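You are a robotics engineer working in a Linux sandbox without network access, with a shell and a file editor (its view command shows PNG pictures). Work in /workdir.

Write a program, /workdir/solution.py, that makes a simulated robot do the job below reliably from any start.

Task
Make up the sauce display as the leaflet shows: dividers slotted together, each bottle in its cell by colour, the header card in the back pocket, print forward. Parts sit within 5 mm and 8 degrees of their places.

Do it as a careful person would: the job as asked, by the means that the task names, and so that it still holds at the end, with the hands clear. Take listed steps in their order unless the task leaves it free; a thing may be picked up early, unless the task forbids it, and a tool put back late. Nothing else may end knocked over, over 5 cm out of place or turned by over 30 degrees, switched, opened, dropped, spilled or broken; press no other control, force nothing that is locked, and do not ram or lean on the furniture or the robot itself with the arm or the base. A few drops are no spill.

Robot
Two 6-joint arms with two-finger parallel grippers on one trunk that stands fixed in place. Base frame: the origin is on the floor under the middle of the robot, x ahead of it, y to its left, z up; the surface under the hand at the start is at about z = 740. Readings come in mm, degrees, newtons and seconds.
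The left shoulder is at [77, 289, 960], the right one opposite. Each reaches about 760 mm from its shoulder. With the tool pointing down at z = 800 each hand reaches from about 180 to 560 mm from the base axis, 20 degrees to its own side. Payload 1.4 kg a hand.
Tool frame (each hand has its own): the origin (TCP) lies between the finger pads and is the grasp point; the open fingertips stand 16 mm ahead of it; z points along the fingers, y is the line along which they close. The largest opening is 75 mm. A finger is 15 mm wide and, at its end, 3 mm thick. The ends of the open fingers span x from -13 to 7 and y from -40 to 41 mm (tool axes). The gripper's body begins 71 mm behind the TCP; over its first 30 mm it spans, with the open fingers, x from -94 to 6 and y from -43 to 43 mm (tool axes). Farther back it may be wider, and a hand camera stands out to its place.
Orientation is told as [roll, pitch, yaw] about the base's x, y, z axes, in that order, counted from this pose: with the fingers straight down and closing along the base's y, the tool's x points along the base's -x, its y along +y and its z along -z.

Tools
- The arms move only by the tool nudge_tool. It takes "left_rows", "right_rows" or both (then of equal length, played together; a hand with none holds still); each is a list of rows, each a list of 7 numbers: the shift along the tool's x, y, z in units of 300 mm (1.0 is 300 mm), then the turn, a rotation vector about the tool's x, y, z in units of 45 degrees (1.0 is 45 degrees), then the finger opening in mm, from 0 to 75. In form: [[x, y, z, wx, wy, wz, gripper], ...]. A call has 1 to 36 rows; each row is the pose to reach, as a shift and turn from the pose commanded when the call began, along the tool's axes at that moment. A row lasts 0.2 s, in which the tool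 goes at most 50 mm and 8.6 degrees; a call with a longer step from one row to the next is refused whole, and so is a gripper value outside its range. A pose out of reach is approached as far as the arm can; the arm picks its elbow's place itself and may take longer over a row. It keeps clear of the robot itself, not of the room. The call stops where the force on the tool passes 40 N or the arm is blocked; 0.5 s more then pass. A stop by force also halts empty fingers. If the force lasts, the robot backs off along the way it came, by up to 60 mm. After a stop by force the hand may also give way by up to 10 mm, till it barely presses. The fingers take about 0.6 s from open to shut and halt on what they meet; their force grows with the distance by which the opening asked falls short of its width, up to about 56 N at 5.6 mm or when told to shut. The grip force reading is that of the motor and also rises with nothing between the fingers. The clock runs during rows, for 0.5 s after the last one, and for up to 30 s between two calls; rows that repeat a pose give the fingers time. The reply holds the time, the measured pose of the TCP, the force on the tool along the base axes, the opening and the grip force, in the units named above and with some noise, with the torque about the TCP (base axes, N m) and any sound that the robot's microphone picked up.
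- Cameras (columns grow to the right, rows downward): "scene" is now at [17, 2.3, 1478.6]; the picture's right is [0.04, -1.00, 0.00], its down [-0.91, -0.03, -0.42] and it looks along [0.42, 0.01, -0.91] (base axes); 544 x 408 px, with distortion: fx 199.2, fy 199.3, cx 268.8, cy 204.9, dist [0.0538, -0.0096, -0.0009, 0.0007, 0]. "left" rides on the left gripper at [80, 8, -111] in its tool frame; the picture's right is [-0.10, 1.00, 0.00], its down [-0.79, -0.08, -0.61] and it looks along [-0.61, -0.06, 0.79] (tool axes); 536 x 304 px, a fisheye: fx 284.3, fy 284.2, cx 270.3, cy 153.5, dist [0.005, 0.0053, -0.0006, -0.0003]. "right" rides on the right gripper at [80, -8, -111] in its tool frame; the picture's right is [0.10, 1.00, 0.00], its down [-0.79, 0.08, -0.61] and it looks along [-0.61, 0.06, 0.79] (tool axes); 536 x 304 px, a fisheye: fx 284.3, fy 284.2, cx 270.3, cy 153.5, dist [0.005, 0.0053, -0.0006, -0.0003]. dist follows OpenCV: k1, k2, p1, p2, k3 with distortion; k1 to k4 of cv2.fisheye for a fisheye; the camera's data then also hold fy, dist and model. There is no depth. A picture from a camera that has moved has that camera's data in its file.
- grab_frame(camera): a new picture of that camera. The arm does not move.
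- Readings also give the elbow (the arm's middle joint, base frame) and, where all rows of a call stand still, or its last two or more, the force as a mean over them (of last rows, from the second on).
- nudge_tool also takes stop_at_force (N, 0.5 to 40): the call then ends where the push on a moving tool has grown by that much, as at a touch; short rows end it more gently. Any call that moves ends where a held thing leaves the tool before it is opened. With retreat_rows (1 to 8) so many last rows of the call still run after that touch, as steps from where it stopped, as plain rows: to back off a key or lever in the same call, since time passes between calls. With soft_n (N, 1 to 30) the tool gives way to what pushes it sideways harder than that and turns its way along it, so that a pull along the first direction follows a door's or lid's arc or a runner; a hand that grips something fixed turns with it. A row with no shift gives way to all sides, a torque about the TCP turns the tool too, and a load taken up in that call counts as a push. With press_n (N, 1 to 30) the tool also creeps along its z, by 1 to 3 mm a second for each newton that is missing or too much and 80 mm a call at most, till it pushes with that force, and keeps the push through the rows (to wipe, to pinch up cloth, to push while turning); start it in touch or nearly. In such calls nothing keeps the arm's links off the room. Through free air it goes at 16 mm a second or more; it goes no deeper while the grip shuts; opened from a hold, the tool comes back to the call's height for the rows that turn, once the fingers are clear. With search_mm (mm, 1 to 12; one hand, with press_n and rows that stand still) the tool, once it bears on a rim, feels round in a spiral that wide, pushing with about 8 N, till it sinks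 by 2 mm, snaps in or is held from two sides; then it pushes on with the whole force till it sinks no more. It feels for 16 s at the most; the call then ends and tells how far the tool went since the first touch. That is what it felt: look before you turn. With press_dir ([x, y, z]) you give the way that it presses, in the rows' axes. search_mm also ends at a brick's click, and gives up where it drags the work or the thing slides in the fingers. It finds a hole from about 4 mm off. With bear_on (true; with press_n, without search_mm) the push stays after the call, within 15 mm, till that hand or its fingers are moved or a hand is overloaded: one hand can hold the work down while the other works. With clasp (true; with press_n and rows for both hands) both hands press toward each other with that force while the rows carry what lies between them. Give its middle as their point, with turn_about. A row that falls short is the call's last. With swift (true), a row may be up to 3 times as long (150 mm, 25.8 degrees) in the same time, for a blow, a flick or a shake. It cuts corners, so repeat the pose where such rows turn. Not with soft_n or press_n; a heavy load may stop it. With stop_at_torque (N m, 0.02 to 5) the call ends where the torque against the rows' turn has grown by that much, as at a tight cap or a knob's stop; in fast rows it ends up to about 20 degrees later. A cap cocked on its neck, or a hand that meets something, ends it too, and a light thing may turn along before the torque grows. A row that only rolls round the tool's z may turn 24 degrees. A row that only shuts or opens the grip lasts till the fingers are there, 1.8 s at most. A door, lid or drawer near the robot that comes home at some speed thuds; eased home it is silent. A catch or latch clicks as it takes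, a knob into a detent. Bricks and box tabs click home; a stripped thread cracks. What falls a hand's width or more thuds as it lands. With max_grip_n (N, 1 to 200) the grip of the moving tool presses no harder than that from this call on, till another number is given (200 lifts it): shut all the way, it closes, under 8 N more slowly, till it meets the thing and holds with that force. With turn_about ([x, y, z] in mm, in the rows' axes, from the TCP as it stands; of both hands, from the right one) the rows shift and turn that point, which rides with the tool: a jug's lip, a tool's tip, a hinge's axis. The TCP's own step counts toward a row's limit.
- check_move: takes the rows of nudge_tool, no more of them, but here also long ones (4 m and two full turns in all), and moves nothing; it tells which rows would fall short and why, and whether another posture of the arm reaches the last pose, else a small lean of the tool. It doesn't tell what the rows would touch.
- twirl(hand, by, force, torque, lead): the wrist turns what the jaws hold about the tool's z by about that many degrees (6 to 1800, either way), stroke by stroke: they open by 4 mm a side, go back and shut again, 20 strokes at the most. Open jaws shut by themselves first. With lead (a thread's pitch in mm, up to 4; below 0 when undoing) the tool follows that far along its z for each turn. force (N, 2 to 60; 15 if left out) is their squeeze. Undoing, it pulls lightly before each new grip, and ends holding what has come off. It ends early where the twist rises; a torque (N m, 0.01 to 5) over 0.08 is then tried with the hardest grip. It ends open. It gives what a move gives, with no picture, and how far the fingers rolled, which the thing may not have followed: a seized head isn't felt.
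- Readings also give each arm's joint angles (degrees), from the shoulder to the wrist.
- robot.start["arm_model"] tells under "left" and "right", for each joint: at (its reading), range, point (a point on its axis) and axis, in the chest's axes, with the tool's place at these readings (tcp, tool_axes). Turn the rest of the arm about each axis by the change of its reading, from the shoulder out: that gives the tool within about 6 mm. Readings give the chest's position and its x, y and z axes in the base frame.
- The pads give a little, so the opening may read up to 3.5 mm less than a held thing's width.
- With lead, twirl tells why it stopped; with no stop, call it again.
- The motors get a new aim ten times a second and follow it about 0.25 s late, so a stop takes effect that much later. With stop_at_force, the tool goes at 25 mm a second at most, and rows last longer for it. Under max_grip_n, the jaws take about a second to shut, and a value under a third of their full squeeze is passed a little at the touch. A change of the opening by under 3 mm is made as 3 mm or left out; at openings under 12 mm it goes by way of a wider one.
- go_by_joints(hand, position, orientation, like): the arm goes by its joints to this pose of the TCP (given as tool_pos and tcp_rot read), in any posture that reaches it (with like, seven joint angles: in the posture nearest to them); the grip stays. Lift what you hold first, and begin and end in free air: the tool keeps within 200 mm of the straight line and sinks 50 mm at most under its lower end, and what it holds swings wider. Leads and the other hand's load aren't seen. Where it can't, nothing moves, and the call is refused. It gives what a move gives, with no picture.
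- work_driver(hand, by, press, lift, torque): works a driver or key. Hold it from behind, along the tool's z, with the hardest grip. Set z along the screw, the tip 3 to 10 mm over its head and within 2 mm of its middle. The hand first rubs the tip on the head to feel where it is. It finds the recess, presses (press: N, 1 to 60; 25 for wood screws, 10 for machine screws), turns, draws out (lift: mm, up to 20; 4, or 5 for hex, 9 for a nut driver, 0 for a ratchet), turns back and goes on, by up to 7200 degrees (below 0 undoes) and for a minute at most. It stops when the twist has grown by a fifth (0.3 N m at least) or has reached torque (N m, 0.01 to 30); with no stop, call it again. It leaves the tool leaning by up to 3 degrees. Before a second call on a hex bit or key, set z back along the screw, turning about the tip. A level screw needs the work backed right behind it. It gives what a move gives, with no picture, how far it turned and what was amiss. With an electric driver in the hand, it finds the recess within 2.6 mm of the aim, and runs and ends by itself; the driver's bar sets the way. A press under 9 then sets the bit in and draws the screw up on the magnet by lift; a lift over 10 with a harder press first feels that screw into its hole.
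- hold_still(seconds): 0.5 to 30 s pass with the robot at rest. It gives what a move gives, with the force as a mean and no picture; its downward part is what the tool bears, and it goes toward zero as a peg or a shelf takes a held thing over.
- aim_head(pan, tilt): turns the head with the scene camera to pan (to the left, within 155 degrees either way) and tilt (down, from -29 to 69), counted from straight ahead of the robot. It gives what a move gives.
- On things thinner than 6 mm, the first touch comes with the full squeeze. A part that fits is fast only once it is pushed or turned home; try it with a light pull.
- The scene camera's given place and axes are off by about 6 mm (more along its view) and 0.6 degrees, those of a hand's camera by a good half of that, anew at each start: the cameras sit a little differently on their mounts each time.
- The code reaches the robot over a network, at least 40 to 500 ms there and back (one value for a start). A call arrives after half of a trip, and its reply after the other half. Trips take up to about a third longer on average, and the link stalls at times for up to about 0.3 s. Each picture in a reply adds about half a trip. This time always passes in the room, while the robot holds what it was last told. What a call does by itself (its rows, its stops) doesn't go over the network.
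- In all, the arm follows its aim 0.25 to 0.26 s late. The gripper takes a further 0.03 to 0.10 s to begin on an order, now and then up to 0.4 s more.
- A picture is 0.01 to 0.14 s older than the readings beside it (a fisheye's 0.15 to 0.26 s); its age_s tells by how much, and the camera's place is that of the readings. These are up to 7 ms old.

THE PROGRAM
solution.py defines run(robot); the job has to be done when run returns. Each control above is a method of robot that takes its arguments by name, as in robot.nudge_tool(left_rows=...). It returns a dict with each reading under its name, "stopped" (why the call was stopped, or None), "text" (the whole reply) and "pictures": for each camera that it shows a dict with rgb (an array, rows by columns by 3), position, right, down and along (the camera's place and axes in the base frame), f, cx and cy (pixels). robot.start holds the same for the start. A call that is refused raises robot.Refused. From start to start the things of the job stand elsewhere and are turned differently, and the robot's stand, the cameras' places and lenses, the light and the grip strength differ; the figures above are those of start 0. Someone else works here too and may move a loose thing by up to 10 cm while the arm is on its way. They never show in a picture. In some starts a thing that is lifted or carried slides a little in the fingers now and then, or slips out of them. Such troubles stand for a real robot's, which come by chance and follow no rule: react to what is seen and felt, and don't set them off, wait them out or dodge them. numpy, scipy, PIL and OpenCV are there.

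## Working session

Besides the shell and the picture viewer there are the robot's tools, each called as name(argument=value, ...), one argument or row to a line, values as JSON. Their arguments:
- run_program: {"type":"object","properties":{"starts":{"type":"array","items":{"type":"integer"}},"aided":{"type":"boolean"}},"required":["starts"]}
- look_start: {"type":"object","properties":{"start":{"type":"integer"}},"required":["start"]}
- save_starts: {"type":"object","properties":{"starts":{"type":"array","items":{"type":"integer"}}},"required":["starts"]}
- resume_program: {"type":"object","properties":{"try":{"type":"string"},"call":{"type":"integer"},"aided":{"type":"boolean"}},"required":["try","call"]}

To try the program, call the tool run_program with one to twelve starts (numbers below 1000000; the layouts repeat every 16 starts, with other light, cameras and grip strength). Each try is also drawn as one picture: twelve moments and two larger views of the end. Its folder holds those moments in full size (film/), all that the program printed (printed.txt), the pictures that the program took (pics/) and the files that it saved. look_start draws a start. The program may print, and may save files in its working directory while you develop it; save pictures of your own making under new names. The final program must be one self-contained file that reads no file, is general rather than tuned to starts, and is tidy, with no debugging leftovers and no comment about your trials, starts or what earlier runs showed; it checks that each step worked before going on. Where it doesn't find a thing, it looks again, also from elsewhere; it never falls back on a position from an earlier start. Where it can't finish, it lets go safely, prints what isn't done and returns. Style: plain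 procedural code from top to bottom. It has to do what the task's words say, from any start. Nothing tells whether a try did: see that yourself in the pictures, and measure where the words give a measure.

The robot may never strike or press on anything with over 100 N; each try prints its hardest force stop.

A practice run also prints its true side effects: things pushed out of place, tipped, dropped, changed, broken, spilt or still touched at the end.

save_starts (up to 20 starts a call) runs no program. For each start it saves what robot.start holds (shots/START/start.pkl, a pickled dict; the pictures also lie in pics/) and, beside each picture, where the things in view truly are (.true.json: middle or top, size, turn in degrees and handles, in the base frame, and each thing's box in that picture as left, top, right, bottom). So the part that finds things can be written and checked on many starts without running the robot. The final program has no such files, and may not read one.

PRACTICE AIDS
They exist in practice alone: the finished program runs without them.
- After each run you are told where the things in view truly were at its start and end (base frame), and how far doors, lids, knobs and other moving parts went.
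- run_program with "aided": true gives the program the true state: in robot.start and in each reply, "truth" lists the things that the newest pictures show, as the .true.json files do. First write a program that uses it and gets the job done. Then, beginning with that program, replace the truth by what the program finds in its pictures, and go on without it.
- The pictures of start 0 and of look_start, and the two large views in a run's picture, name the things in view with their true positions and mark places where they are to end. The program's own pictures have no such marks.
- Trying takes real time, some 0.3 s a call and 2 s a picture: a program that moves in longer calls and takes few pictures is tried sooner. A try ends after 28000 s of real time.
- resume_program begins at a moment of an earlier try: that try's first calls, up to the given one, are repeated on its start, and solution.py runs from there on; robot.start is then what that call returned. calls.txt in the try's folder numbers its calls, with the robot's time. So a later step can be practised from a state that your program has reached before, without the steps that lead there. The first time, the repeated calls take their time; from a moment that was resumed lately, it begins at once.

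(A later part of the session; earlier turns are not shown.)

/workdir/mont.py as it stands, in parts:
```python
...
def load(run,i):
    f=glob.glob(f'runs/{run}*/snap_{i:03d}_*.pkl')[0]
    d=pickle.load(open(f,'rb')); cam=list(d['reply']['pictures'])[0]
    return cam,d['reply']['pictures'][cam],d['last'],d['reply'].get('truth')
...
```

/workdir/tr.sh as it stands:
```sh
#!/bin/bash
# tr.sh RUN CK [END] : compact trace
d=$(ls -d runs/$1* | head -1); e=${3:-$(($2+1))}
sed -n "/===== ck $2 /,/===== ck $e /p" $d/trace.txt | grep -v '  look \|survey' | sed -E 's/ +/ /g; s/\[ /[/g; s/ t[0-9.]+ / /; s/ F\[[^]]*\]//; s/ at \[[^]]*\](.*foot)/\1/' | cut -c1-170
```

```bash
cd /workdir; ls runs | tail -20; ./tr.sh 013_start18 1 | head -70
```

```text
003_start2
004_start0
005_start0
006_start12
006_start13
006_start2
007_start0
008_start0
009_start0
010_start0
011_start0
012_start17
012_start18
012_start22
012_start24
013_start16
013_start18
013_start22
013_start24
013_start30
[30] ===== ck 1 header card real 52s
[31] L n3 at [-312.9 477.4 281.1] lag [0.6 0.9 0.2 -0.3 0.3 0.1] gap 40.0 
[32] R n3 at [-313.8 -575.3 280.7] lag [1.4 0.1 0.6 0.3 -0.1 0.1] gap 40.0 
[33] plan header card right cost 2.29 hold [0. -80. 171.] tilt 77 angle 0 skew 8 part [125. 0. 6.] seat [51.2 0. 9.5]
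[33] -- watch
[34] L n19 at [-35.3 192.3 296.4] lag [1.8 -2.4 1.1 0.1 -0.1 0. ] gap 75.0 
[34] -- take
[35] R n28 at [118.8 -140.5 193.8] lag [-1.9 2.6 -3.4 0. 0.4 0.6] gap 49.9 
[36] part header card NO R91/0.41 foot [125. 0. 6.] up [0. 0.] yaw 90 est-true [0. 0. 0.5] tilt 0 yaw -90.0
[37] part header card L178/0.98 foot [125.1 0.5 5.8] up [-0.1 -0. ] yaw 90 est-true [-0.1 0.4 0.3] tilt 0 yaw -90.0
[38] R n4 at [117.2 -111.3 183.5] lag [0.8 1.5 -2.4 -0.1 0.1 0. ] gap 49.9 
[39] part header card NO R94/0.44 foot [125.1 0.5 5.8] up [-0.1 -0. ] yaw 90 est-true [-0.1 0.4 0.3] tilt 0 yaw -90.0
[40] part header card L158/0.99 foot [125. 0.6 5.7] up [-0.1 -0. ] yaw 90 est-true [-0.1 0.5 0.2] tilt 0 yaw -90.0
[41] R n3 at [121.9 -93.7 181.2] lag [1.7 2.2 -3.7 -0.2 -0.2 -0.1] gap 49.9 
[42] R n3 at [124.1 -85. 178.1] lag [1.6 1.9 -3.8 -0.3 0.2 -0.4] gap 49.9 
[43] R n3 at [126. -79.6 176.7] lag [0.2 1.9 -3.8 0. 0.5 -0.1] gap 49.9 
[44] R n2 at [122.2 -78.6 173.7] lag [4.1 0.9 -0.6 -0.6 1.7 -2.2] gap 5.3 
[45] R n8 lag [0.9 -4.4 54.4 2.7 -2. 0.2] gap 5.3 foot [128.6 -3.5 14.7]
[47] part header card R45/0.11 L151/0.47 R45/0.13 L152/0.53 R47/0.47 L153/0.60 R50/0.48 L152/0.59 R54/0.52 L152/0.53 foot [126.9 -4.9 2.3] up [0.4 2.3] yaw 85 est-true [4
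[47] TROUBLE the part has slid in the fingers
[50] TRUTH l[-130,0,40]y-90 s[95,250,40]y0 s[95,195,40]y0 s[95,-195,40]y0 s[95,-250,40]y0 h[123,4,104]t3y-90 r[-132,321,56] r[-47,206,56] g[-155,232,56] g[62,303,56] y[-1
[51] L n2 at [-35.2 192.6 297.3] lag [1.4 -1.9 0.8 0.1 -0. 0.1] gap 75.0 
[52] L n5 at [-37.5 193.9 331.7] lag [2.6 -1.5 0.8 0.1 0.2 -0.2] gap 75.0 
[52] -- put_back
[52] -- lower
[54] part header card R49/0.47 L169/0.54 R50/0.46 L169/0.54 R52/0.42 L169/0.99 foot [130.4 -4. 8.4] up [-1.9 3.2] yaw 89 est-true [4.4 -2.8 -4.3] tilt 3 yaw -90.0
[55] R n4 lag [1.1 -3.1 41. 2.2 -1.6 0.2] gap 4.4 foot [126.5 1. 16.1]
[57] part header card R54/0.46 L166/0.93 foot [127.9 -1. 15.6] up [-0.4 0.1] yaw 89 est-true [3.2 -1.9 -3.9] tilt 1 yaw -90.0
[58] R n4 lag [-0.7 -1.3 31.8 1.6 -0.7 0.1] gap 4.0 foot [130.8 1. 17.6]
[59] R n3 lag [-0.9 -1.2 24.7 1.1 0.3 -0.1] gap 3.7 foot [133.9 2.6 18.3]
[60] R n3 lag [-0.4 -1. 18.8 0.6 0.3 -0.4] gap 3.5 foot [132.9 4. 18.7]
[61] R n3 lag [0.2 -1.1 13.7 0.3 0.6 -0.7] gap 3.3 foot [132.9 5. 18.7]
[62] R n3 lag [0.4 -1. 8.8 0.2 0.8 -0.7] gap 3.3 foot [133.3 5.3 18.7]
[63] R n3 lag [0.3 -1.2 4.3 0.1 0.8 -0.8] gap 3.3 foot [133.3 5.9 18.5]
[64] R n3 lag [0.9 -1.3 -0.2 -0.2 0.9 -1. ] gap 3.3 foot [133.2 6.9 18.7]
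[65] R n3 lag [1.6 -1. -3.3 -0.5 1.2 -1.2] gap 3.1 foot [133.1 7.7 18.2]
[66] R n3 lag [1.7 -0.4 -6.1 -0.5 1.3 -1.3] gap 3.1 foot [133.2 7.2 17.5]
[67] R n3 lag [1.6 -0.7 -9.3 -0.6 1.4 -1.4] gap 3.1 foot [133.2 7.8 17.3]
[68] R n3 lag [1.7 -0.9 -11.7 -0.7 1.4 -1.4] gap 3.1 foot [133.4 8.3 16.3]
[69] R n3 lag [1.7 -0.5 -14.5 -0.8 1.4 -1.5] gap 3.1 foot [133.2 8.3 16.1]
[71] part header card R55/0.51 L166/0.48 R54/0.63 L163/0.58 R58/0.88 L178/0.44 R60/0.85 L179/0.45 R62/0.82 L169/0.49 foot [131.6 1.7 18.7] up [-2.9 -1.2] yaw 91 est-true 
[71] -- set_in
[72] TROUBLE the right arm stopped: stopped in row 7 (right hand): the force on the tool passed its limit at 40 N (the readings are from after the stop); the commanded po
[75] TRUTH l[-130,0,40]y-90 s[95,250,40]y0 s[95,195,40]y0 s[95,-195,40]y0 s[95,-250,40]y0 h[122,0,114]t3y-90 r[-132,321,56] r[-47,206,56] g[-155,232,56] g[62,303,56] y[-1
[76] L n2 at [-37.2 192.8 331.6] lag [2.2 -1.5 0.4 0.1 0.3 -0.2] gap 75.0 
[77] L n5 at [-39.7 194. 366.8] lag [2.9 -1.1 0.3 0. 0.5 -0.1] gap 75.0 
[77] -- put_back
[77] -- set_in
[78] R n5 lag [0. 0.8 65.8 2.5 -6.4 0.1] gap 7.0 foot [122.3 -27.2 16.7]
[79] R n4 lag [1. 0.4 -5.5 -0.5 -2.1 0.1] gap 2.2 foot [118.3 1.7 88. ]
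[79] -- lower
[81] part header card R52/0.10 L192/0.61 R52/0.08 L192/0.64 R54/0.09 L195/0.99 foot [118.1 4.1 81.4] up [4. -2.5] yaw 85 est-true [4.5 -3. -4.4] tilt 5 yaw -95.0
[82] TROUBLE the right arm stopped: out of reach
[85] TRUTH l[-130,0,40]y-90 s[95,250,40]y0 s[95,195,40]y0 s[95,-195,40]y0 s[95,-250,40]y0 h[117,1,174]t3y-93 r[-132,321,56] r[-47,206,56] g[-155,232,56] g[62,303,56] y[-1
[86] L n2 at [-39.9 193.6 367. ] lag [2.8 -1.2 0.1 0. 0.5 -0.1] gap 75.0 
[87] L n5 at [-42.9 195.9 403.5] lag [3.5 -2.1 -0.8 0.1 0.8 -0.2] gap 75.0 
[87] -- put_back
[87] -- lower
[89] part header card R47/0.91 L211/0.75 foot [120. 1. 78.4] up [2.1 -1.7] yaw 87 est-true [7.4 -1.8 -5.2] tilt 3 yaw -93.0
[90] TROUBLE the right arm stopped: out of reach
[93] TRUTH l[-130,0,40]y-90 s[95,250,40]y0 s[95,195,40]y0 s[95,-195,40]y0 s[95,-250,40]y0 h[116,0,173]t3y-93 r[-132,321,56] r[-47,206,56] g[-155,232,56] g[62,303,56] y[-1
[94] L n2 at [-43.2 195.6 403.3] lag [3.4 -2.1 -0.8 0.1 0.8 -0.2] gap 75.0 
[95] TROUBLE the left arm stopped: out of reach
[98] TRUTH l[-130,0,40]y-90 s[95,250,40]y0 s[95,195,40]y0 s[95,-195,40]y0 s[95,-250,40]y0 h[116,0,173]t3y-93 r[-132,321,56] r[-47,206,56] g[-155,232,56] g[62,303,56] y[-1
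[99] L n2 at [-43.1 195.7 403.3] lag [0. 0. 0. 0. 0. 0.] gap 75.0 
[100] TROUBLE the left arm stopped: out of reach
[100] TROUBLE too many mishaps
[100] -- withdraw
[101] L n19 at [-313.9 477.9 281.3] lag [0.6 0.1 -0.4 0.4 0. -0.2] gap 75.0 
[101] -- put_back
```

```bash
cd /workdir; for s in 22 24 30; do echo ==== $s; ./tr.sh 013_start$s 1 | head -45; done
```

```text
==== 22
[30] ===== ck 1 header card real 57s
[31] L n3 at [-363.4 525. 279.6] lag [-0.8 0.5 1.2 0. 0.4 -0.1] gap 40.0 
[32] R n3 at [-370.2 -537.6 282.3] lag [-0.8 -0.8 1.6 -0. 0.1 -0.2] gap 40.0 
[33] plan header card left cost 4.64 hold [0. 80. 171.] tilt 85 angle 0 skew 14 part [125. 0. 6.] seat [51.2 0. 9.5]
[33] -- watch
[34] R n23 at [-26.6 -189.1 293.6] lag [1.7 1.6 -0.9 -0. -0. -0.2] gap 75.0 
[34] -- take
[35] L n29 at [111.9 140.4 185.6] lag [-1.4 -2.5 -3.4 -0.1 0.3 -0.4] gap 50.0 
[36] part header card L89/0.83 foot [124.9 -3.8 6. ] up [-0.2 0.1] yaw 90 est-true [-0.5 -3.6 0.5] tilt 0 yaw -90.0
[37] L n4 at [114.3 108.9 178.3] lag [0.4 -2. -1.8 -0.1 0.2 -0. ] gap 50.0 
[38] part header card L93/0.80 foot [124.5 -3.8 6. ] up [-0.1 0.1] yaw 90 est-true [-0.6 -3.7 0.5] tilt 0 yaw -90.0
[39] L n4 at [120.2 90.3 179.1] lag [1.3 -2.4 -2.9 0.2 0.3 0.2] gap 50.0 
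[40] L n3 at [124.5 81.3 178.4] lag [-0. -1.5 -3.9 0.1 0.5 0. ] gap 50.0 
[41] L n3 at [124.6 76.7 176.9] lag [-0.1 -1.8 -3.9 -0. 0.7 -0.2] gap 50.0 
[42] L n2 at [122.1 76. 175.9] lag [2.4 -1.1 -2.8 0.3 2.4 2.1] gap 10.5 
[43] L n8 lag [-0.4 0.4 59.5 -1.9 -2.7 -0.1] gap 11.0 foot [136.7 3.1 10.7]
[45] part header card L59/0.24 R153/0.12 L59/0.22 R154/0.34 L58/0.22 R155/0.57 L65/0.18 R149/0.58 L61/0.21 R148/0.57 foot [132.3 7.3 4.6] up [-0.9 -1.3] yaw 96 est-true [
[45] TROUBLE the part has slid in the fingers
[48] TRUTH l[-130,0,40]y-90 s[95,250,40]y0 s[95,195,40]y0 s[95,-195,40]y0 s[95,-250,40]y0 h[123,-2,102]t2y-90 r[-171,303,56] r[-32,164,56] g[-98,169,56] g[-31,402,56] y[-
[48] -- put_back
[48] -- lower
[50] part header card L62/0.08 R156/0.57 L60/0.10 R156/0.57 L68/0.10 R151/0.63 L66/0.11 R153/0.66 L65/0.05 R158/0.66 foot [133.6 4.6 -10.8] up [-2.7 -1.8] yaw 92 est-true
[50] -- let_go
[51] L n2 at [123.4 74.3 240.3] lag [-1.2 1.7 2.5 -0.2 0.2 -0.5] gap 24.0 
[52] TROUBLE the left arm stopped: out of reach
[55] TRUTH l[-130,0,40]y-90 s[95,250,40]y0 s[95,195,40]y0 s[95,-195,40]y0 s[95,-250,40]y0 h[123,-2,99]t2y-90 r[-171,303,56] r[-32,164,56] g[-98,169,56] g[-31,402,56] y[-1
[56] L n2 at [120.6 73.7 282.5] lag [0.2 0.4 0. -0.1 -0.1 0.1] gap 39.0 
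[57] TROUBLE the left arm stopped: out of reach
[60] TRUTH l[-130,0,40]y-90 s[95,250,40]y0 s[95,195,40]y0 s[95,-195,40]y0 s[95,-250,40]y0 h[123,-2,99]t2y-90 r[-171,303,56] r[-32,164,56] g[-98,169,56] g[-31,402,56] y[-1
[61] L n2 at [119.9 73.8 284.4] lag [0.2 0.8 0.2 0.1 -0.1 -0. ] gap 54.0 
[62] TROUBLE the left arm stopped: out of reach
[65] TRUTH l[-130,0,40]y-90 s[95,250,40]y0 s[95,195,40]y0 s[95,-195,40]y0 s[95,-250,40]y0 h[123,-2,99]t2y-90 r[-171,303,56] r[-32,164,56] g[-98,169,56] g[-31,402,56] y[-1
[66] L n2 at [118.9 74.3 284.7] lag [0. 0.1 -0.8 -0.1 0.3 0.1] gap 62.0 
[67] TROUBLE the left arm stopped: out of reach
[70] TRUTH l[-130,0,40]y-90 s[95,250,40]y0 s[95,195,40]y0 s[95,-195,40]y0 s[95,-250,40]y0 h[123,-2,99]t2y-90 r[-171,303,56] r[-32,164,56] g[-98,169,56] g[-31,402,56] y[-1
[71] L n2 at [117.7 74.4 292. ] lag [0.1 0. -0.2 0. 0. 0. ] gap 62.0 
[72] TROUBLE the left arm stopped: out of reach
[72] TROUBLE too many mishaps
[72] -- withdraw
[73] L n30 at [-364.9 524.9 283.4] lag [0.7 0.5 -2.6 0.1 0.8 -0. ] gap 62.0 
[74] R n23 at [-370.9 -540.1 282.6] lag [-1.5 1.8 1.1 0.2 -0.1 0. ] gap 75.0 
[77] TRUTH l[-130,0,40]y-90 s[95,250,40]y0 s[95,195,40]y0 s[95,-195,40]y0 s[95,-250,40]y0 h[123,-2,99]t2y-90 r[-171,303,56] r[-32,164,56] g[-98,169,56] g[-31,402,56] y[-1
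[77] end real 123s
==== 24
[28] ===== ck 1 header card real 51s
[29] L n3 at [-319.1 388.2 282.3] lag [-0.3 1.1 1.3 -0.1 0.3 0. ] gap 39.6 
[30] R n3 at [-321.3 -688.1 283.5] lag [-0.4 -0.6 0.8 0.1 0. -0.1] gap 39.6 
[31] plan header card right cost 3.23 hold [0. -80. 171.] tilt 81 angle 0 skew 18 part [125. 0. 6.] seat [51.2 0. 9.5]
[31] -- watch
[32] L n17 at [-27. 190.5 294.9] lag [4. -2.9 -1.6 0.1 -0.3 -0.1] gap 74.5 
[32] -- take
[33] R n33 at [106.7 -140. 218. ] lag [-0. 3.6 -1.5 0.2 -0.1 0.4] gap 49.6 
[34] R n4 at [107.6 -138. 192.7] lag [-0.9 1.6 -6.2 -0. 0.4 0.2] gap 49.6 
[35] part header card R89/0.73 foot [124.1 3.5 5.6] up [0.7 0. ] yaw 90 est-true [0.2 3.6 0.1] tilt 0 yaw -90.0
[36] R n4 at [114. -108.6 179.5] lag [0.7 1.9 -3.8 -0. 0.4 0.2] gap 49.6 
[37] part header card R98/0.70 foot [123.8 4. 5.4] up [0.9 0.1] yaw 90 est-true [0.4 4.2 -0.1] tilt 0 yaw -90.0
[38] R n4 at [123.6 -89.2 177.7] lag [-0.7 2.3 -2.8 -0. 0.5 0. ] gap 49.6 
[39] R n3 at [122.7 -81.2 177.5] lag [1.1 2.3 -2.7 -0. 0.5 -0.1] gap 49.6 
[40] R n3 at [127.5 -75.6 177.1] lag [0.1 2.4 -3.3 -0.1 0.6 -0.3] gap 49.6 
[41] R n2 at [123.7 -75. 177.5] lag [3.9 1.9 -3.8 -0.2 2.1 -2.8] gap 14.4 
[42] R n8 lag [-1.2 2.5 61.8 3.1 -1.9 -0.4] gap 14.1 foot [142.8 -10.2 5.9]
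[44] part header card R55/0.35 L153/0.05 R56/0.54 L161/0.17 R70/0.50 L153/0.17 R70/0.53 L157/0.23 R67/0.49 L154/0.11 foot [143.6 -2.3 -3.8] up [0.5 1.1] yaw 76 est-true [
[44] TROUBLE the part has slid in the fingers
[47] TRUTH l[-130,0,40]y-90 s[95,250,40]y0 s[95,195,40]y0 s[95,-195,40]y0 s[95,-250,40]y0 h[123,1,100]t2y-90 r[-58,253,56] r[7,207,56] g[-63,174,56] g[-153,358,56] y[-154
[48] L n2 at [-26. 190.8 295.9] lag [3. -2.4 -2. 0. -0.2 -0.1] gap 74.5 
[49] L n6 at [-27.6 190.1 333.4] lag [1.7 0.5 -2.4 -0. 0.3 0.1] gap 74.5 
[49] -- put_back
[49] -- set_in
[50] R n10 lag [-39.3 -9.4 68.8 5. 7.9 7.9] gap 10.0 foot [156.2 -19.2 -3.2]
[50] -- lower
[52] part header card R60/0.07 L169/0.42 R59/0.08 L170/0.62 R68/0.25 L168/0.60 R69/0.33 L166/0.61 R65/0.28 L166/0.61 foot [149.5 -15.8 -16.3] up [-6.2 2.9] yaw 85 est-tru
[52] -- let_go
[53] R n2 at [90.7 -93.9 221.8] lag [-7. 1.7 30.1 1.6 -0.7 1.3] gap 24.0 
[54] TROUBLE the right arm stopped: out of reach
[57] TRUTH l[-130,0,40]y-90 s[95,250,40]y0 s[95,195,40]y0 s[95,-195,40]y0 s[95,-250,40]y0 h[123,-1,99]t2y-90 r[-58,253,56] r[7,207,56] g[-63,174,56] g[-153,358,56] y[-154
[58] L n2 at [-27.1 190.5 333.4] lag [1.5 0.5 -2.6 0. 0.4 0.1] gap 74.5 
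[59] L n6 at [-27.9 190.6 369.1] lag [1.3 -0.3 -0.3 -0.1 0. -0. ] gap 74.5 
[60] R n2 at [85.3 -93.8 255.7] lag [0.6 0.5 -3.3 -0.3 -0.1 -0.2] gap 39.0 
[61] TROUBLE the right arm stopped: out of reach
[64] TRUTH l[-130,0,40]y-90 s[95,250,40]y0 s[95,195,40]y0 s[95,-195,40]y0 s[95,-250,40]y0 h[123,-1,99]t2y-90 r[-58,253,56] r[7,207,56] g[-63,174,56] g[-153,358,56] y[-154
[65] L n2 at [-27.9 190.6 369. ] lag [1.3 -0.3 -0.2 -0.1 0. -0. ] gap 74.5 
[66] TROUBLE the left arm stopped: out of reach
[69] TRUTH l[-130,0,40]y-90 s[95,250,40]y0 s[95,195,40]y0 s[95,-195,40]y0 s[95,-250,40]y0 h[123,-1,99]t2y-90 r[-58,253,56] r[7,207,56] g[-63,174,56] g[-153,358,56] y[-154
[70] L n2 at [-28. 190.7 370.7] lag [0. 0.2 -0.1 -0.1 0. -0. ] gap 74.5 
[71] TROUBLE the left arm stopped: out of reach
[74] TRUTH l[-130,0,40]y-90 s[95,250,40]y0 s[95,195,40]y0 s[95,-195,40]y0 s[95,-250,40]y0 h[123,-1,99]t2y-90 r[-58,253,56] r[7,207,56] g[-63,174,56] g[-153,358,56] y[-154
[75] L n2 at [-28.9 190.6 372.3] lag [0.1 0. 0. 0. 0. 0. ] gap 74.5 
[76] TROUBLE the left arm stopped: out of reach
[76] TROUBLE too many mishaps
==== 30
[29] ===== ck 1 header card real 56s
[30] L n3 at [-368.3 579.5 280.7] lag [0.2 0. 1.2 -0.1 0.1 -0.1] gap 39.8 
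[31] R n3 at [-361.6 -474.6 281.8] lag [-1.2 -2.2 0.9 0. 0.2 -0.2] gap 40.0 
[32] plan header card left cost 4.81 hold [0. 80. 171.] tilt 85 angle 0 skew 18 part [125. 0. 6.] seat [51.2 0. 9.5]
[32] -- watch
[33] R n22 at [-25.3 -189.2 296.5] lag [1.7 0.1 -0.1 -0. -0.1 0.2] gap 75.0 
[33] -- take
[34] L n30 at [107.1 139.3 186.2] lag [-0.6 -2.5 -3.9 -0.2 0.2 -0.7] gap 49.8 
[35] part header card L89/0.78 foot [125.3 -2.6 6. ] up [-0.3 -0. ] yaw 90 est-true [-0.3 -2.6 0.5] tilt 0 yaw -90.0
[36] L n4 at [113.9 107.9 180.1] lag [-0.6 -0.9 -4.1 -0.1 0.5 -0.2] gap 49.8 
[37] part header card L92/0.76 foot [125. -2.6 5.9] up [-0.1 -0.1] yaw 90 est-true [-0.1 -2.8 0.4] tilt 0 yaw -90.0
[38] L n3 at [119.7 91.2 177.7] lag [-0. -1.7 -3.6 0.2 0.2 -0.1] gap 49.8 
[39] L n3 at [122.9 83.7 178.3] lag [-0.1 -2.6 -4.4 0.2 0.3 0.2] gap 49.8 
[40] L n3 at [124.5 76.8 175.7] lag [0. -2.2 -3.1 0.1 0.2 0.1] gap 49.8 
[41] L n2 at [122.4 76.6 176.7] lag [2.1 -2.1 -4.1 0.1 2.1 1.7] gap 14.8 
[42] L n8 lag [-0.1 -1.9 61.9 -2.5 -2.8 -0.5] gap 15.4 foot [143.4 10.3 6.9]
[44] part header card NO L73/0.29 R159/0.11 L72/0.15 R159/0.18 L69/0.28 R155/0.19 L69/0.26 R156/0.19 L64/0.20 R154/0.17 foot [143.4 10.3 6.9] up [1. -2.8] yaw 107 est-tru
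[45] L n3 lag [1.3 4. 65.4 -2.6 -2.3 0. ] gap 15.4 foot [135.7 14.3 9.7]
[45] -- set_in
[46] TROUBLE the left arm stopped: stopped in row 7 (left hand): the force on the tool passed its limit at 40 N (the readings are from after the stop); the commanded pose
[49] TRUTH l[-130,0,40]y-90 s[95,250,40]y0 s[95,195,40]y0 s[95,-195,40]y0 s[95,-250,40]y0 h[123,-3,104]t4y-90 r[-136,343,56] r[-45,194,56] g[-145,225,56] g[-63,387,56] y[
[49] -- put_back
[49] -- set_in
[50] L n7 lag [-44.9 9.4 48.6 -4.6 3.8 -12.9] gap 11.9 foot [148.1 13.5 18. ]
[50] -- lower
[52] part header card L67/0.33 R159/0.31 L67/0.33 R159/0.52 L69/0.52 R160/0.50 L67/0.30 R162/0.56 L66/0.38 R160/0.54 foot [146.3 17.2 16.1] up [-3.5 -3.8] yaw 103 est-tru
[53] TROUBLE the left arm stopped: out of reach
[56] TRUTH l[-130,0,40]y-90 s[95,250,40]y0 s[95,195,40]y0 s[95,-195,40]y0 s[95,-250,40]y0 h[123,-1,105]t3y-90 r[-136,343,56] r[-45,194,56] g[-145,225,56] g[-63,387,56] y[
[56] -- put_back
[56] -- set_in
[57] TROUBLE the left arm stopped: out of reach
[60] TRUTH l[-130,0,40]y-90 s[95,250,40]y0 s[95,195,40]y0 s[95,-195,40]y0 s[95,-250,40]y0 h[123,0,106]t3y-90 r[-136,343,56] r[-45,194,56] g[-145,225,56] g[-63,387,56] y[-
[60] -- put_back
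[60] -- set_in
[61] TROUBLE the left arm stopped: stopped in row 3 (left hand): the force on the tool passed its limit at 46 N (the readings are from after the stop); the commanded pose
[64] TRUTH l[-130,0,40]y-90 s[95,250,40]y0 s[95,195,40]y0 s[95,-195,40]y0 s[95,-250,40]y0 h[123,0,106]t3y-90 r[-136,343,56] r[-45,194,56] g[-145,225,56] g[-63,387,56] y[-
[64] -- put_back
[64] -- set_in
[64] TROUBLE no clear way for the left arm
[67] TRUTH l[-130,0,40]y-90 s[95,250,40]y0 s[95,195,40]y0 s[95,-195,40]y0 s[95,-250,40]y0 h[123,0,106]t3y-90 r[-136,343,56] r[-45,194,56] g[-145,225,56] g[-63,387,56] y[-
[67] -- put_back
[67] -- set_in
[67] TROUBLE no clear way for the left arm
[67] TROUBLE too many mishaps
[67] -- withdraw
```

```bash
cd /workdir; for s in 16 18 22 24 30; do echo == $s; grep -A8 -m1 'gap [0-9]\.[0-9] \|gap 1[0-9]\.[0-9] ' runs/013_start$s/trace.txt | grep ' n[0-9]* at' | head -3 | cut -c1-200; done; for s in 17 18 22 24; do echo == old $s; sed -n '/ck 16/,$p' runs/012_start$s/trace.txt | grep -v '  look' | head -24 | cut -c1-190; done; grep -n "max_grip\|header card" tmp/src_v12/*.py
```

```text
== 16
[42]    R n2 at [124.4 -80.5 179.6] lag [ 1.7  0.5  0.8 -0.1 -0.  -0.4] F[ 2.3 -0.9  0.8] gap 3.0 t84.1 
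[43]    R n8 at [124.4 -79.4 235.1] lag [ 1.2 -0.7 11.6  0.8 -0.1 -0.4] F[-4.1  1.1 -2.8] gap 2.7 t86.3  foot [129.6  -2.3  60.5]
[46]    R n4 at [134.3 -75.4 267.2] lag [-8.7 -3.8 -3.3  0.   4.7 -0.7] F[ 2.4  1.9 -1.6] gap 2.5 t88.1  foot [150.9  -8.2  85.4]
== 18
[44]    R n2 at [122.2 -78.6 173.7] lag [ 4.1  0.9 -0.6 -0.6  1.7 -2.2] F[-1.5 -2.7 -0.6] gap 5.3 t91.2 
[45]    R n8 at [121.2 -74.2 186.4] lag [ 0.9 -4.4 54.4  2.7 -2.   0.2] F[ 0.3  1.7 -9.3] gap 5.3 t93.4  foot [128.6  -3.5  14.7]
[51]    L n2 at [-35.2 192.6 297.3] lag [ 1.4 -1.9  0.8  0.1 -0.   0.1] F[-0.7  0.4 -0.1] gap 75.0 t96.5 
== 22
[42]    L n2 at [122.1  76.  175.9] lag [ 2.4 -1.1 -2.8  0.3  2.4  2.1] F[6.8 0.3 0.3] gap 10.5 t99.2 
[43]    L n8 at [122.5  75.6 183.6] lag [-0.4  0.4 59.5 -1.9 -2.7 -0.1] F[ 5.  -1.  -8.9] gap 11.0 t101.7  foot [136.7   3.1  10.7]
== 24
[41]    R n2 at [123.7 -75.  177.5] lag [ 3.9  1.9 -3.8 -0.2  2.1 -2.8] F[8.3 1.2 0.1] gap 14.4 t91.0 
[42]    R n8 at [125.7 -77.2 182.6] lag [-1.2  2.5 61.8  3.1 -1.9 -0.4] F[17.8  8.  -9.7] gap 14.1 t93.2  foot [142.8 -10.2   5.9]
[48]    L n2 at [-26.  190.8 295.9] lag [ 3.  -2.4 -2.   0.  -0.2 -0.1] F[-1.4  0.1 -0.6] gap 74.5 t96.4 
== 30
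[41]    L n2 at [122.4  76.6 176.7] lag [ 2.1 -2.1 -4.1  0.1  2.1  1.7] F[7.2 0.6 0.4] gap 14.8 t95.4 
[42]    L n8 at [122.8  78.5 181.6] lag [-0.1 -1.9 61.9 -2.5 -2.8 -0.5] F[ 7.9 -3.5 -9.4] gap 15.4 t97.8  foot [143.4  10.3   6.9]
[45]    L n3 at [122.2  74.3 188.1] lag [ 1.3  4.  65.4 -2.6 -2.3  0. ] F[ 5.6 -4.  -9.9] gap 15.4 t100.5  foot [135.7  14.3   9.7]
== old 17
== old 18
[728] ===== ck 16 header card real 1302s
[729]    L n22 at [-312.6  479.9  274.4] lag [-0.1 -0.4  4.6  0.3 -0.2  0.1] F[ 1.   0.  -0.9] gap 75.0 t1196.5 
[730]    R n29 at [-310.9 -575.4  277.9] lag [-2.   0.   1.2  0.2 -0.1 -0.2] F[ 1.3 -0.3  0.6] gap 40.0 t1203.1 
[731] survey
[731] plan header card right cost 1.78 hold [  0. -80. 171.] tilt 85 angle 0 skew 6 part [125.   0.   6.] seat [51.2  0.   9.5]
[731] -- watch
[732]    L n25 at [-83.9  43.5 166.5] lag [ 0.4 -0.2 -2.9  0.2  0.3 -0.5] F[0.1 0.1 0.7] gap 75.0 t1210.1 
[732] -- take
[733]    R n30 at [ 119.7 -140.2  187.6] lag [-0.9  0.8 -5.4 -0.1  0.4  0.6] F[-1.5 -0.5  0.3] gap 50.2 t1216.8 
[734]   part header card by right NO n7 sh0.29 step [-0.1  0.2 -0.  -0.  -0.1 -0. ] foot [125.   0.   6.] up [0. 0.] est-true [0.  0.  0.5] tilt 0 yaw -90.0
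[735]   part header card by left  n15 sh1.00 step [ 0.   0.2  0.   0.  -0.   0. ] foot [125.    0.2   6. ] up [-0. -0.] est-true [0.  0.2 0.5] tilt 0 yaw -90.0
[736]    R n4 at [ 120.  -114.7  178.4] lag [ 0.5  2.1 -3.8 -0.   0.2 -0. ] F[-2.9 -1.1  0.9] gap 50.2 t1219.1 
[737]   part header card by right NO n6 sh0.00 step [-0.  0. -0. -0. -0. -0.] foot [125.    0.2   6. ] up [-0. -0.] est-true [0.  0.2 0.5] tilt 0 yaw -90.0
[738]   part header card by left  n15 sh1.00 step [-0. -0. -0.  0. -0. -0.] foot [125.1   0.2   6. ] up [-0. -0.] est-true [0.  0.2 0.5] tilt 0 yaw -90.0
[739]    R n4 at [123.2 -92.8 178.8] lag [ 0.8  1.1 -4.3  0.1 -0.1 -0.3] F[-3.4 -0.7  1.4] gap 50.2 t1221.3 
[740]    R n3 at [124.8 -86.4 177.9] lag [ 0.4  1.7 -4.8 -0.4  0.3  0.1] F[-1.  -0.9  1.1] gap 50.2 t1222.6 
[741]    R n3 at [124.7 -78.9 175.9] lag [ 0.7  0.8 -3.7 -0.3  0.4  0.2] F[-3.3 -1.   0.6] gap 50.2 t1223.9 
[742]    R n2 at [120.5 -78.2 177.5] lag [ 4.9  0.1 -5.2 -0.6  1.4 -2. ] F[-0.3 -1.1  0.5] gap 3.1 t1227.3 
[743]    R n9 at [119.6 -77.  227.6] lag [ 0.9 -1.  16.9  0.5 -0.6 -0.4] F[ 0.  -0.2 -3.2] gap 2.9 t1229.8  foot [125.9  -0.   55.3]
[743] -- set_in
[744]    R n6 at [ 52.7 -78.1 263.6] lag [-4.1 -0.6  1.4  0.   0.8  0.6] F[ 1.7  0.  -0.4] gap 2.2 t1232.2  foot [55.9  0.3 91.9]
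[744] -- lower
[746]   part header card by right NO n0 sh0.00 step [0. 0. 0. 0. 0. 0.] foot [55.9  0.3 91.9] up [-0.8  0.1] est-true [-0.3  5.4  5.4] tilt 3 yaw -91.0
[746]   part header card by left NO n8 sh0.12 step [ 0.1  0.1  0.1  0.  -0.  -0. ] foot [55.9  0.3 91.9] up [-0.8  0.1] est-true [-0.3  5.4  5.4] tilt 3 yaw -91.0
== old 22
[657] ===== ck 16 header card real 1186s
[658]    L n30 at [-363.9  530.6  279.8] lag [-0.7 -1.6  0.  -0.3  0.2  0.2] F[1.2 1.3 1. ] gap 75.0 t1222.8 
[659]    R n28 at [-370.3 -539.5  281.6] lag [-1.9 -0.9  0.4 -0.2  0.2 -0.1] F[ 0.1  1.2 -0.9] gap 40.2 t1229.2 
[660] survey
[660] plan header card left cost 2.55 hold [  0.  80. 171.] tilt 89 angle 0 skew 18 part [125.   0.   6.] seat [51.2  0.   9.5]
[660] -- watch
[661]    R n29 at [-82.2 -36.1 159.8] lag [-0.6  1.8 -1.1  0.1 -0.   0.4] F[-1.4 -1.4 -0.1] gap 75.0 t1236.9 
[661] -- take
[662]    L n30 at [107.3 139.9 180.7] lag [-0.8 -2.8 -2.6 -0.1 -0.  -0.3] F[-2.2  0.4  0.9] gap 50.2 t1243.9 
[663]   part header card by left NO n14 sh0.21 step [-0.  -0.1 -0.   0.  -0.   0. ] foot [125.   0.   6.] up [0. 0.] est-true [0.  0.  0.5] tilt 0 yaw -90.0
[664]   part header card by right NO n15 sh0.00 step [ 0.  -0.1  0.  -0.  -0.  -0. ] foot [125.   0.   6.] up [0. 0.] est-true [0.  0.  0.5] tilt 0 yaw -90.0
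[664] TROUBLE the part is not where it was 
[667] TRUTH [('long di', [1.0, -1.0, 44.0], 0, -90.0), ('short d', [1.0, 22.0, 44.0], 0, 0.0), ('short d', [0.0, 70.0, 44.0], 0, 0.0), ('short d', [1.0, -25.0, 44.0], 0, 1.0), ('short d', [1
[668]    L n2 at [107.  139.6 180.8] lag [-0.5 -2.5 -2.7 -0.1 -0.  -0.1] F[-2.4  0.9  0.3] gap 65.2 t1247.9 
[669]    L n6 at [106.6 140.4 209.1] lag [ 0.2 -0.8  6.7  0.  -0.3 -0.1] F[ 0.8 -0.5 -1.3] gap 65.2 t1250.0 
[670]    R n2 at [-81.4 -35.7 159.8] lag [-0.7  1.4 -1.3 -0.  -0.   0.4] F[-1.7 -0.6 -0.6] gap 75.0 t1251.3 
[671]    R n6 at [-81.6 -35.6 193.8] lag [-0.3  0.   1.   0.1 -0.  -0.2] F[2.5 0.  0.6] gap 75.0 t1253.4 
[671] ===== ck 17 header card real 1216s
[672]    L n30 at [-363.   529.7  279.9] lag [-1.6 -0.6 -0.1  0.   0.4  0. ] F[0.5 0.8 0.6] gap 65.2 t1260.3 
[673]    R n28 at [-368.8 -541.   280.9] lag [-3.4  0.4  1.1  0.   0.1 -0.5] F[ 0.4 -0.7  0.4] gap 75.0 t1266.7 
[674] survey
[674] plan header card left cost 2.55 hold [  0.  80. 171.] tilt 89 angle 0 skew 18 part [125.   0.   6.] seat [51.2  0.   9.5]
[674] -- watch
[675]    R n29 at [-82.  -36.6 159.6] lag [-0.8  2.3 -1.   0.3 -0.1  0.5] F[-2.6 -0.9  0.2] gap 75.0 t1274.4 
== old 24
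tmp/src_v12/a_base.py:1:"""Make up the sauce display: dividers, two rows of bottles, header card.
tmp/src_v12/b_model.py:109:          "header card": [block((-1.5, 1.5), (-115.5, 115.5), (0, CARD_H), "board", [0])]}
tmp/src_v12/b_model.py:111:HEIGHTS = {"long divider": DIVIDER_H, "short divider": DIVIDER_H, "header card": CARD_H, **dict.fromkeys(LEAFLET_ROW, BOTTLE_H)}
tmp/src_v12/g_job.py:80:    "header card": SimpleNamespace(width=3.0, opening=50, let_go=24, turns=(0,), skews=(0, 6, 12, 18), lift=62,
tmp/src_v12/g_job.py:176:    set_fingers(job, arm, 0, max_grip_n=30)
tmp/src_v12/g_job.py:305:    return steps + [("header card", POCKET_X, 0)]
tmp/src_v12/g_job.py:320:    parts = [new_part("long divider", LONG_STAND), new_part("header card", CARD_STAND)] + [new_part("short divider", pose) for pose in SHORT_STANDS]
```

```bash
cd /workdir; python3 - <<'E'
import pickle
for s,ns in ((22,(42,43,52,57)),(18,(44,72,82)),(16,(42,))):
    log,_=pickle.load(open(f'runs/013_start{s}/log.pkl','rb'))
    for n,name,k,r in log:
        if n in ns: print(s,n,name,r['text'][:900].replace('\n',' | '),r['left_gripper_force'],r['right_gripper_force'],'\n')
E
```

```text
22 42 nudge_tool clock: 99.2 | left_tool_pos: [687.6, 73.9, 917.9] | left_tcp_rot: [40.2, -84.8, -118.0] | left_wrist_force: [6.8, 0.3, 0.3] | left_mean force: [0.16, 0.95, 0.42] | left_wrist_torque: [0.41, 0.21, -1.51] | left_finger_gap: 10.5 | left_gripper_force: 27.7 | left_joint angles: [6.5, 73.9, 0.0, 40.0, -11.9, 19.2, -14.7] | left_elbow: [332.1, 268.8, 1032.9] | right_tool_pos: [539.6, -192.4, 1026.6] | right_tcp_rot: [1.9, -27.1, 13.8] | right_wrist_force: [-1.4, -0.1, -0.8] | right_mean force: [-0.94, -0.32, -0.33] | right_wrist_torque: [-0.01, -0.01, 0.02] | right_finger_gap: 75.0 | right_gripper_force: 0.0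 | right_joint angles: [11.9, 39.8, 0.0, 41.1, 72.1, 87.2, -1.7] | right_elbow: [245.1, -260.9, 1163.0] | left joints allow a turn about the tool's z of: [100.0, -20.0] | chest position: [0.1, 0.0, 960.0] | chest axes: [[1.0, 0.0, -0.0002], [0.0, 1.0, 0.0], [0.0002, 0.0, 1.0]] | head pan, tilt: [0.9, 51.1] 27.7 0.0 

22 43 nudge_tool clock: 101.7 | left_tool_pos: [688.0, 73.5, 925.4] | left_tcp_rot: [10.0, -83.5, -87.8] | left_wrist_force: [5.0, -1.0, -8.9] | left_wrist_torque: [0.52, -0.2, -1.65] | left_finger_gap: 11.0 | left_gripper_force: 29.6 | left_joint angles: [6.7, 75.2, 0.0, 32.1, 1.7, 20.1, -19.1] | left_elbow: [333.0, 267.9, 1027.9] | right_tool_pos: [539.6, -192.3, 1026.6] | right_tcp_rot: [1.9, -27.1, 13.8] | right_wrist_force: [-1.4, -0.6, 0.1] | right_wrist_torque: [0.02, -0.02, 0.04] | right_finger_gap: 75.0 | right_gripper_force: 0.1 | right_joint angles: [11.9, 39.8, 0.0, 41.1, 72.1, 87.2, -1.7] | right_elbow: [245.1, -260.9, 1163.0] | left joints allow a turn about the tool's z of: [100.0, 0.0] | chest position: [0.3, 0.0, 960.0] | chest axes: [[1.0, 0.0, -0.0004], [0.0, 1.0, 0.0], [0.0004, 0.0, 1.0]] | head pan, tilt: [0.9, 51.1] 29.6 0.1 

22 52 nudge_tool clock: 109.5 | left_tool_pos: [686.4, 72.0, 1024.5] | left_tcp_rot: [46.1, -84.4, -123.3] | left_wrist_force: [-0.2, 0.5, 0.4] | left_wrist_torque: [-0.02, 0.0, 0.07] | left_finger_gap: 24.0 | left_gripper_force: 0.0 | left_joint angles: [6.8, 74.3, 0.0, 15.1, 12.1, 20.1, -14.9] | left_elbow: [331.8, 268.0, 1031.9] | left hand out of reach, approached as far as the arm can: row 5 (row 5: the arm is stretched; short by 5.0 mm and 0.0 degrees) | right_tool_pos: [539.7, -192.1, 1026.7] | right_tcp_rot: [1.9, -27.1, 13.8] | right_wrist_force: [-0.7, -0.1, -0.4] | right_wrist_torque: [0.03, 0.05, 0.05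] | right_finger_gap: 75.0 | right_gripper_force: 0.0 | right_joint angles: [11.9, 39.8, 0.0, 41.1, 72.1, 87.2, -1.7] | right_elbow: [245.1, -260.9, 1163.0] | left joints allow a turn about the tool's z of: [0.0, 0.0] | chest position: [-0.0, 0.0, 960.0] | chest axes: [[1.0, 0.0, 0.0], [0.0, 1.0, 0.0], [0.0, 0.0, 1.0]] | head pan, tilt:  0.0 0.0 

22 57 nudge_tool clock: 113.5 | left_tool_pos: [685.4, 72.6, 1026.5] | left_tcp_rot: [42.4, -84.6, -119.6] | left_wrist_force: [-0.8, 0.2, -0.5] | left_wrist_torque: [-0.03, -0.02, 0.02] | left_finger_gap: 39.0 | left_gripper_force: 0.1 | left_joint angles: [6.7, 74.4, 0.0, 14.3, 12.9, 20.1, -14.6] | left_elbow: [332.2, 268.1, 1031.0] | left hand out of reach, approached as far as the arm can: row 2 (row 2: the arm is stretched; short by 12.0 mm and 0.0 degrees) | right_tool_pos: [539.7, -192.0, 1026.7] | right_tcp_rot: [1.9, -27.1, 13.8] | right_wrist_force: [-0.3, 0.5, 0.0] | right_wrist_torque: [0.01, 0.05, 0.04] | right_finger_gap: 75.0 | right_gripper_force: 0.1 | right_joint angles: [11.9, 39.8, 0.0, 41.1, 72.1, 87.2, -1.7] | right_elbow: [245.1, -260.9, 1163.0] | left joints allow a turn about the tool's z of: [100.0, 0.0] | chest position: [-0.0, 0.0, 960.0] | chest axes: [[1.0, 0.0, 0.0], [0.0, 1.0, 0.0], [0.0, 0.0, 1.0]] | head pan, ti 0.1 0.1 

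18 44 nudge_tool clock: 91.2 | left_tool_pos: [479.8, 240.4, 1036.5] | left_tcp_rot: [-0.2, -30.6, -11.8] | left_wrist_force: [-1.1, 0.3, -1.9] | left_mean force: [-1.12, 0.48, -0.68] | left_wrist_torque: [0.0, 0.01, -0.02] | left_finger_gap: 75.0 | left_gripper_force: 0.1 | left_joint angles: [7.5, 16.1, 0.0, 75.7, 57.7, 87.6, -3.7] | left_elbow: [152.1, 288.1, 1214.0] | right_tool_pos: [634.9, -27.3, 920.7] | right_tcp_rot: [-10.2, -78.1, 93.4] | right_wrist_force: [-1.5, -2.7, -0.6] | right_mean force: [-1.4, -1.35, 0.13] | right_wrist_torque: [-0.44, 0.05, 1.39] | right_finger_gap: 5.3 | right_gripper_force: 27.5 | right_joint angles: [12.2, 63.4, 0.0, 49.9, 8.9, 22.4, -32.3] | right_elbow: [309.9, -246.1, 1077.9] | right joints allow a turn about the tool's z of: [40.0, -90.0] | chest position: [0.1, 0.1, 960.1] | chest axes: [[1.0, 0.0, -0.0001], [0.0, 1.0, 0.0], [0.0001, 0.0, 1.0]] | head pan, tilt: [2.7, 56.9] 0.1 27.5 

18 72 nudge_tool clock: 121.5 | left_tool_pos: [477.7, 241.8, 1071.1] | left_tcp_rot: [-0.3, -30.9, -11.6] | left_wrist_force: [-0.1, -0.4, -1.0] | left_wrist_torque: [-0.02, -0.01, 0.01] | left_finger_gap: 75.0 | left_gripper_force: 0.1 | left_joint angles: [7.3, 17.6, 0.0, 65.6, 65.9, 87.5, -3.7] | left_elbow: [159.0, 287.1, 1211.9] | right_tool_pos: [632.4, -33.5, 936.2] | right_tcp_rot: [-17.5, -76.7, 97.9] | right_wrist_force: [-2.2, -0.4, -1.8] | right_wrist_torque: [-0.75, 0.21, 1.24] | right_finger_gap: 7.7 | right_gripper_force: 26.9 | right_joint angles: [12.1, 57.9, 0.0, 56.6, 6.3, 25.4, -32.4] | right_elbow: [298.0, -248.8, 1100.0] | right joints allow a turn about the tool's z of: [150.0, -90.0] | chest position: [0.1, 0.1, 960.1] | chest axes: [[1.0, 0.0, -0.0002], [0.0, 1.0, 0.0], [0.0002, 0.0, 1.0]] | head pan, tilt: [2.7, 56.9] |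 stops so far: 1, the hardest at 40 N | stopped in row 7 (right hand): the force on the tool passed its 0.1 26.9 

18 82 nudge_tool clock: 131.0 | left_tool_pos: [474.9, 242.9, 1105.9] | left_tcp_rot: [-0.2, -31.4, -11.6] | left_wrist_force: [-1.3, 0.4, -2.4] | left_wrist_torque: [-0.02, -0.02, 0.0] | left_finger_gap: 75.0 | left_gripper_force: 0.0 | left_joint angles: [7.3, 20.8, 0.0, 52.6, 75.3, 87.5, -3.7] | left_elbow: [173.0, 286.0, 1207.0] | right_tool_pos: [630.6, -30.0, 1004.8] | right_tcp_rot: [9.2, -81.1, 77.3] | right_wrist_force: [-8.7, -2.0, 0.4] | right_wrist_torque: [0.03, -0.05, -0.02] | right_finger_gap: 2.2 | right_gripper_force: 27.9 | right_joint angles: [11.3, 67.2, 0.0, 25.0, 29.3, 17.1, -29.0] | right_elbow: [318.0, -248.0, 1062.0] | right hand out of reach, approached as far as the arm can: row 3 (row 3: the arm is stretched; short by 4.0 mm and 4.0 degrees) | right joints allow a turn about the tool's z of: [0.0, 0.0] | chest position: [0.0, 0.1, 960.1] | chest axes: [[1.0, 0.0, 0.0], [0.0, 1.0, 0.0], [0.0, 0.0, 1.0]] | head pan, til 0.0 27.9 

16 42 nudge_tool clock: 84.1 | left_tool_pos: [441.8, 188.3, 1034.5] | left_tcp_rot: [-0.4, -31.2, -16.3] | left_wrist_force: [0.2, 0.3, 0.4] | left_mean force: [-0.19, 0.28, 0.07] | left_wrist_torque: [-0.03, 0.01, -0.01] | left_finger_gap: 75.0 | left_gripper_force: 0.0 | left_joint angles: [16.1, 9.2, 0.0, 84.8, 54.8, 89.5, -0.2] | left_elbow: [120.1, 283.0, 1221.1] | right_tool_pos: [582.5, -77.5, 923.2] | right_tcp_rot: [2.0, -65.0, 82.8] | right_wrist_force: [2.3, -0.9, 0.8] | right_mean force: [2.72, -0.67, 0.4] | right_wrist_torque: [-0.13, 0.14, 0.57] | right_finger_gap: 3.0 | right_gripper_force: 28.3 | right_joint angles: [10.1, 53.5, 0.0, 54.6, 42.8, 28.9, -56.6] | right_elbow: [289.0, -259.0,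 1117.0] | right joints allow a turn about the tool's z of: [70.0, -60.0] | chest position: [-0.0, -0.1, 960.0] | chest axes: [[1.0, 0.0, 0.0], [0.0, 1.0, 0.0], [0.0, 0.0, 1.0]] | head pan, tilt: [-1.1, 51.4] 0.0 28.3 
```

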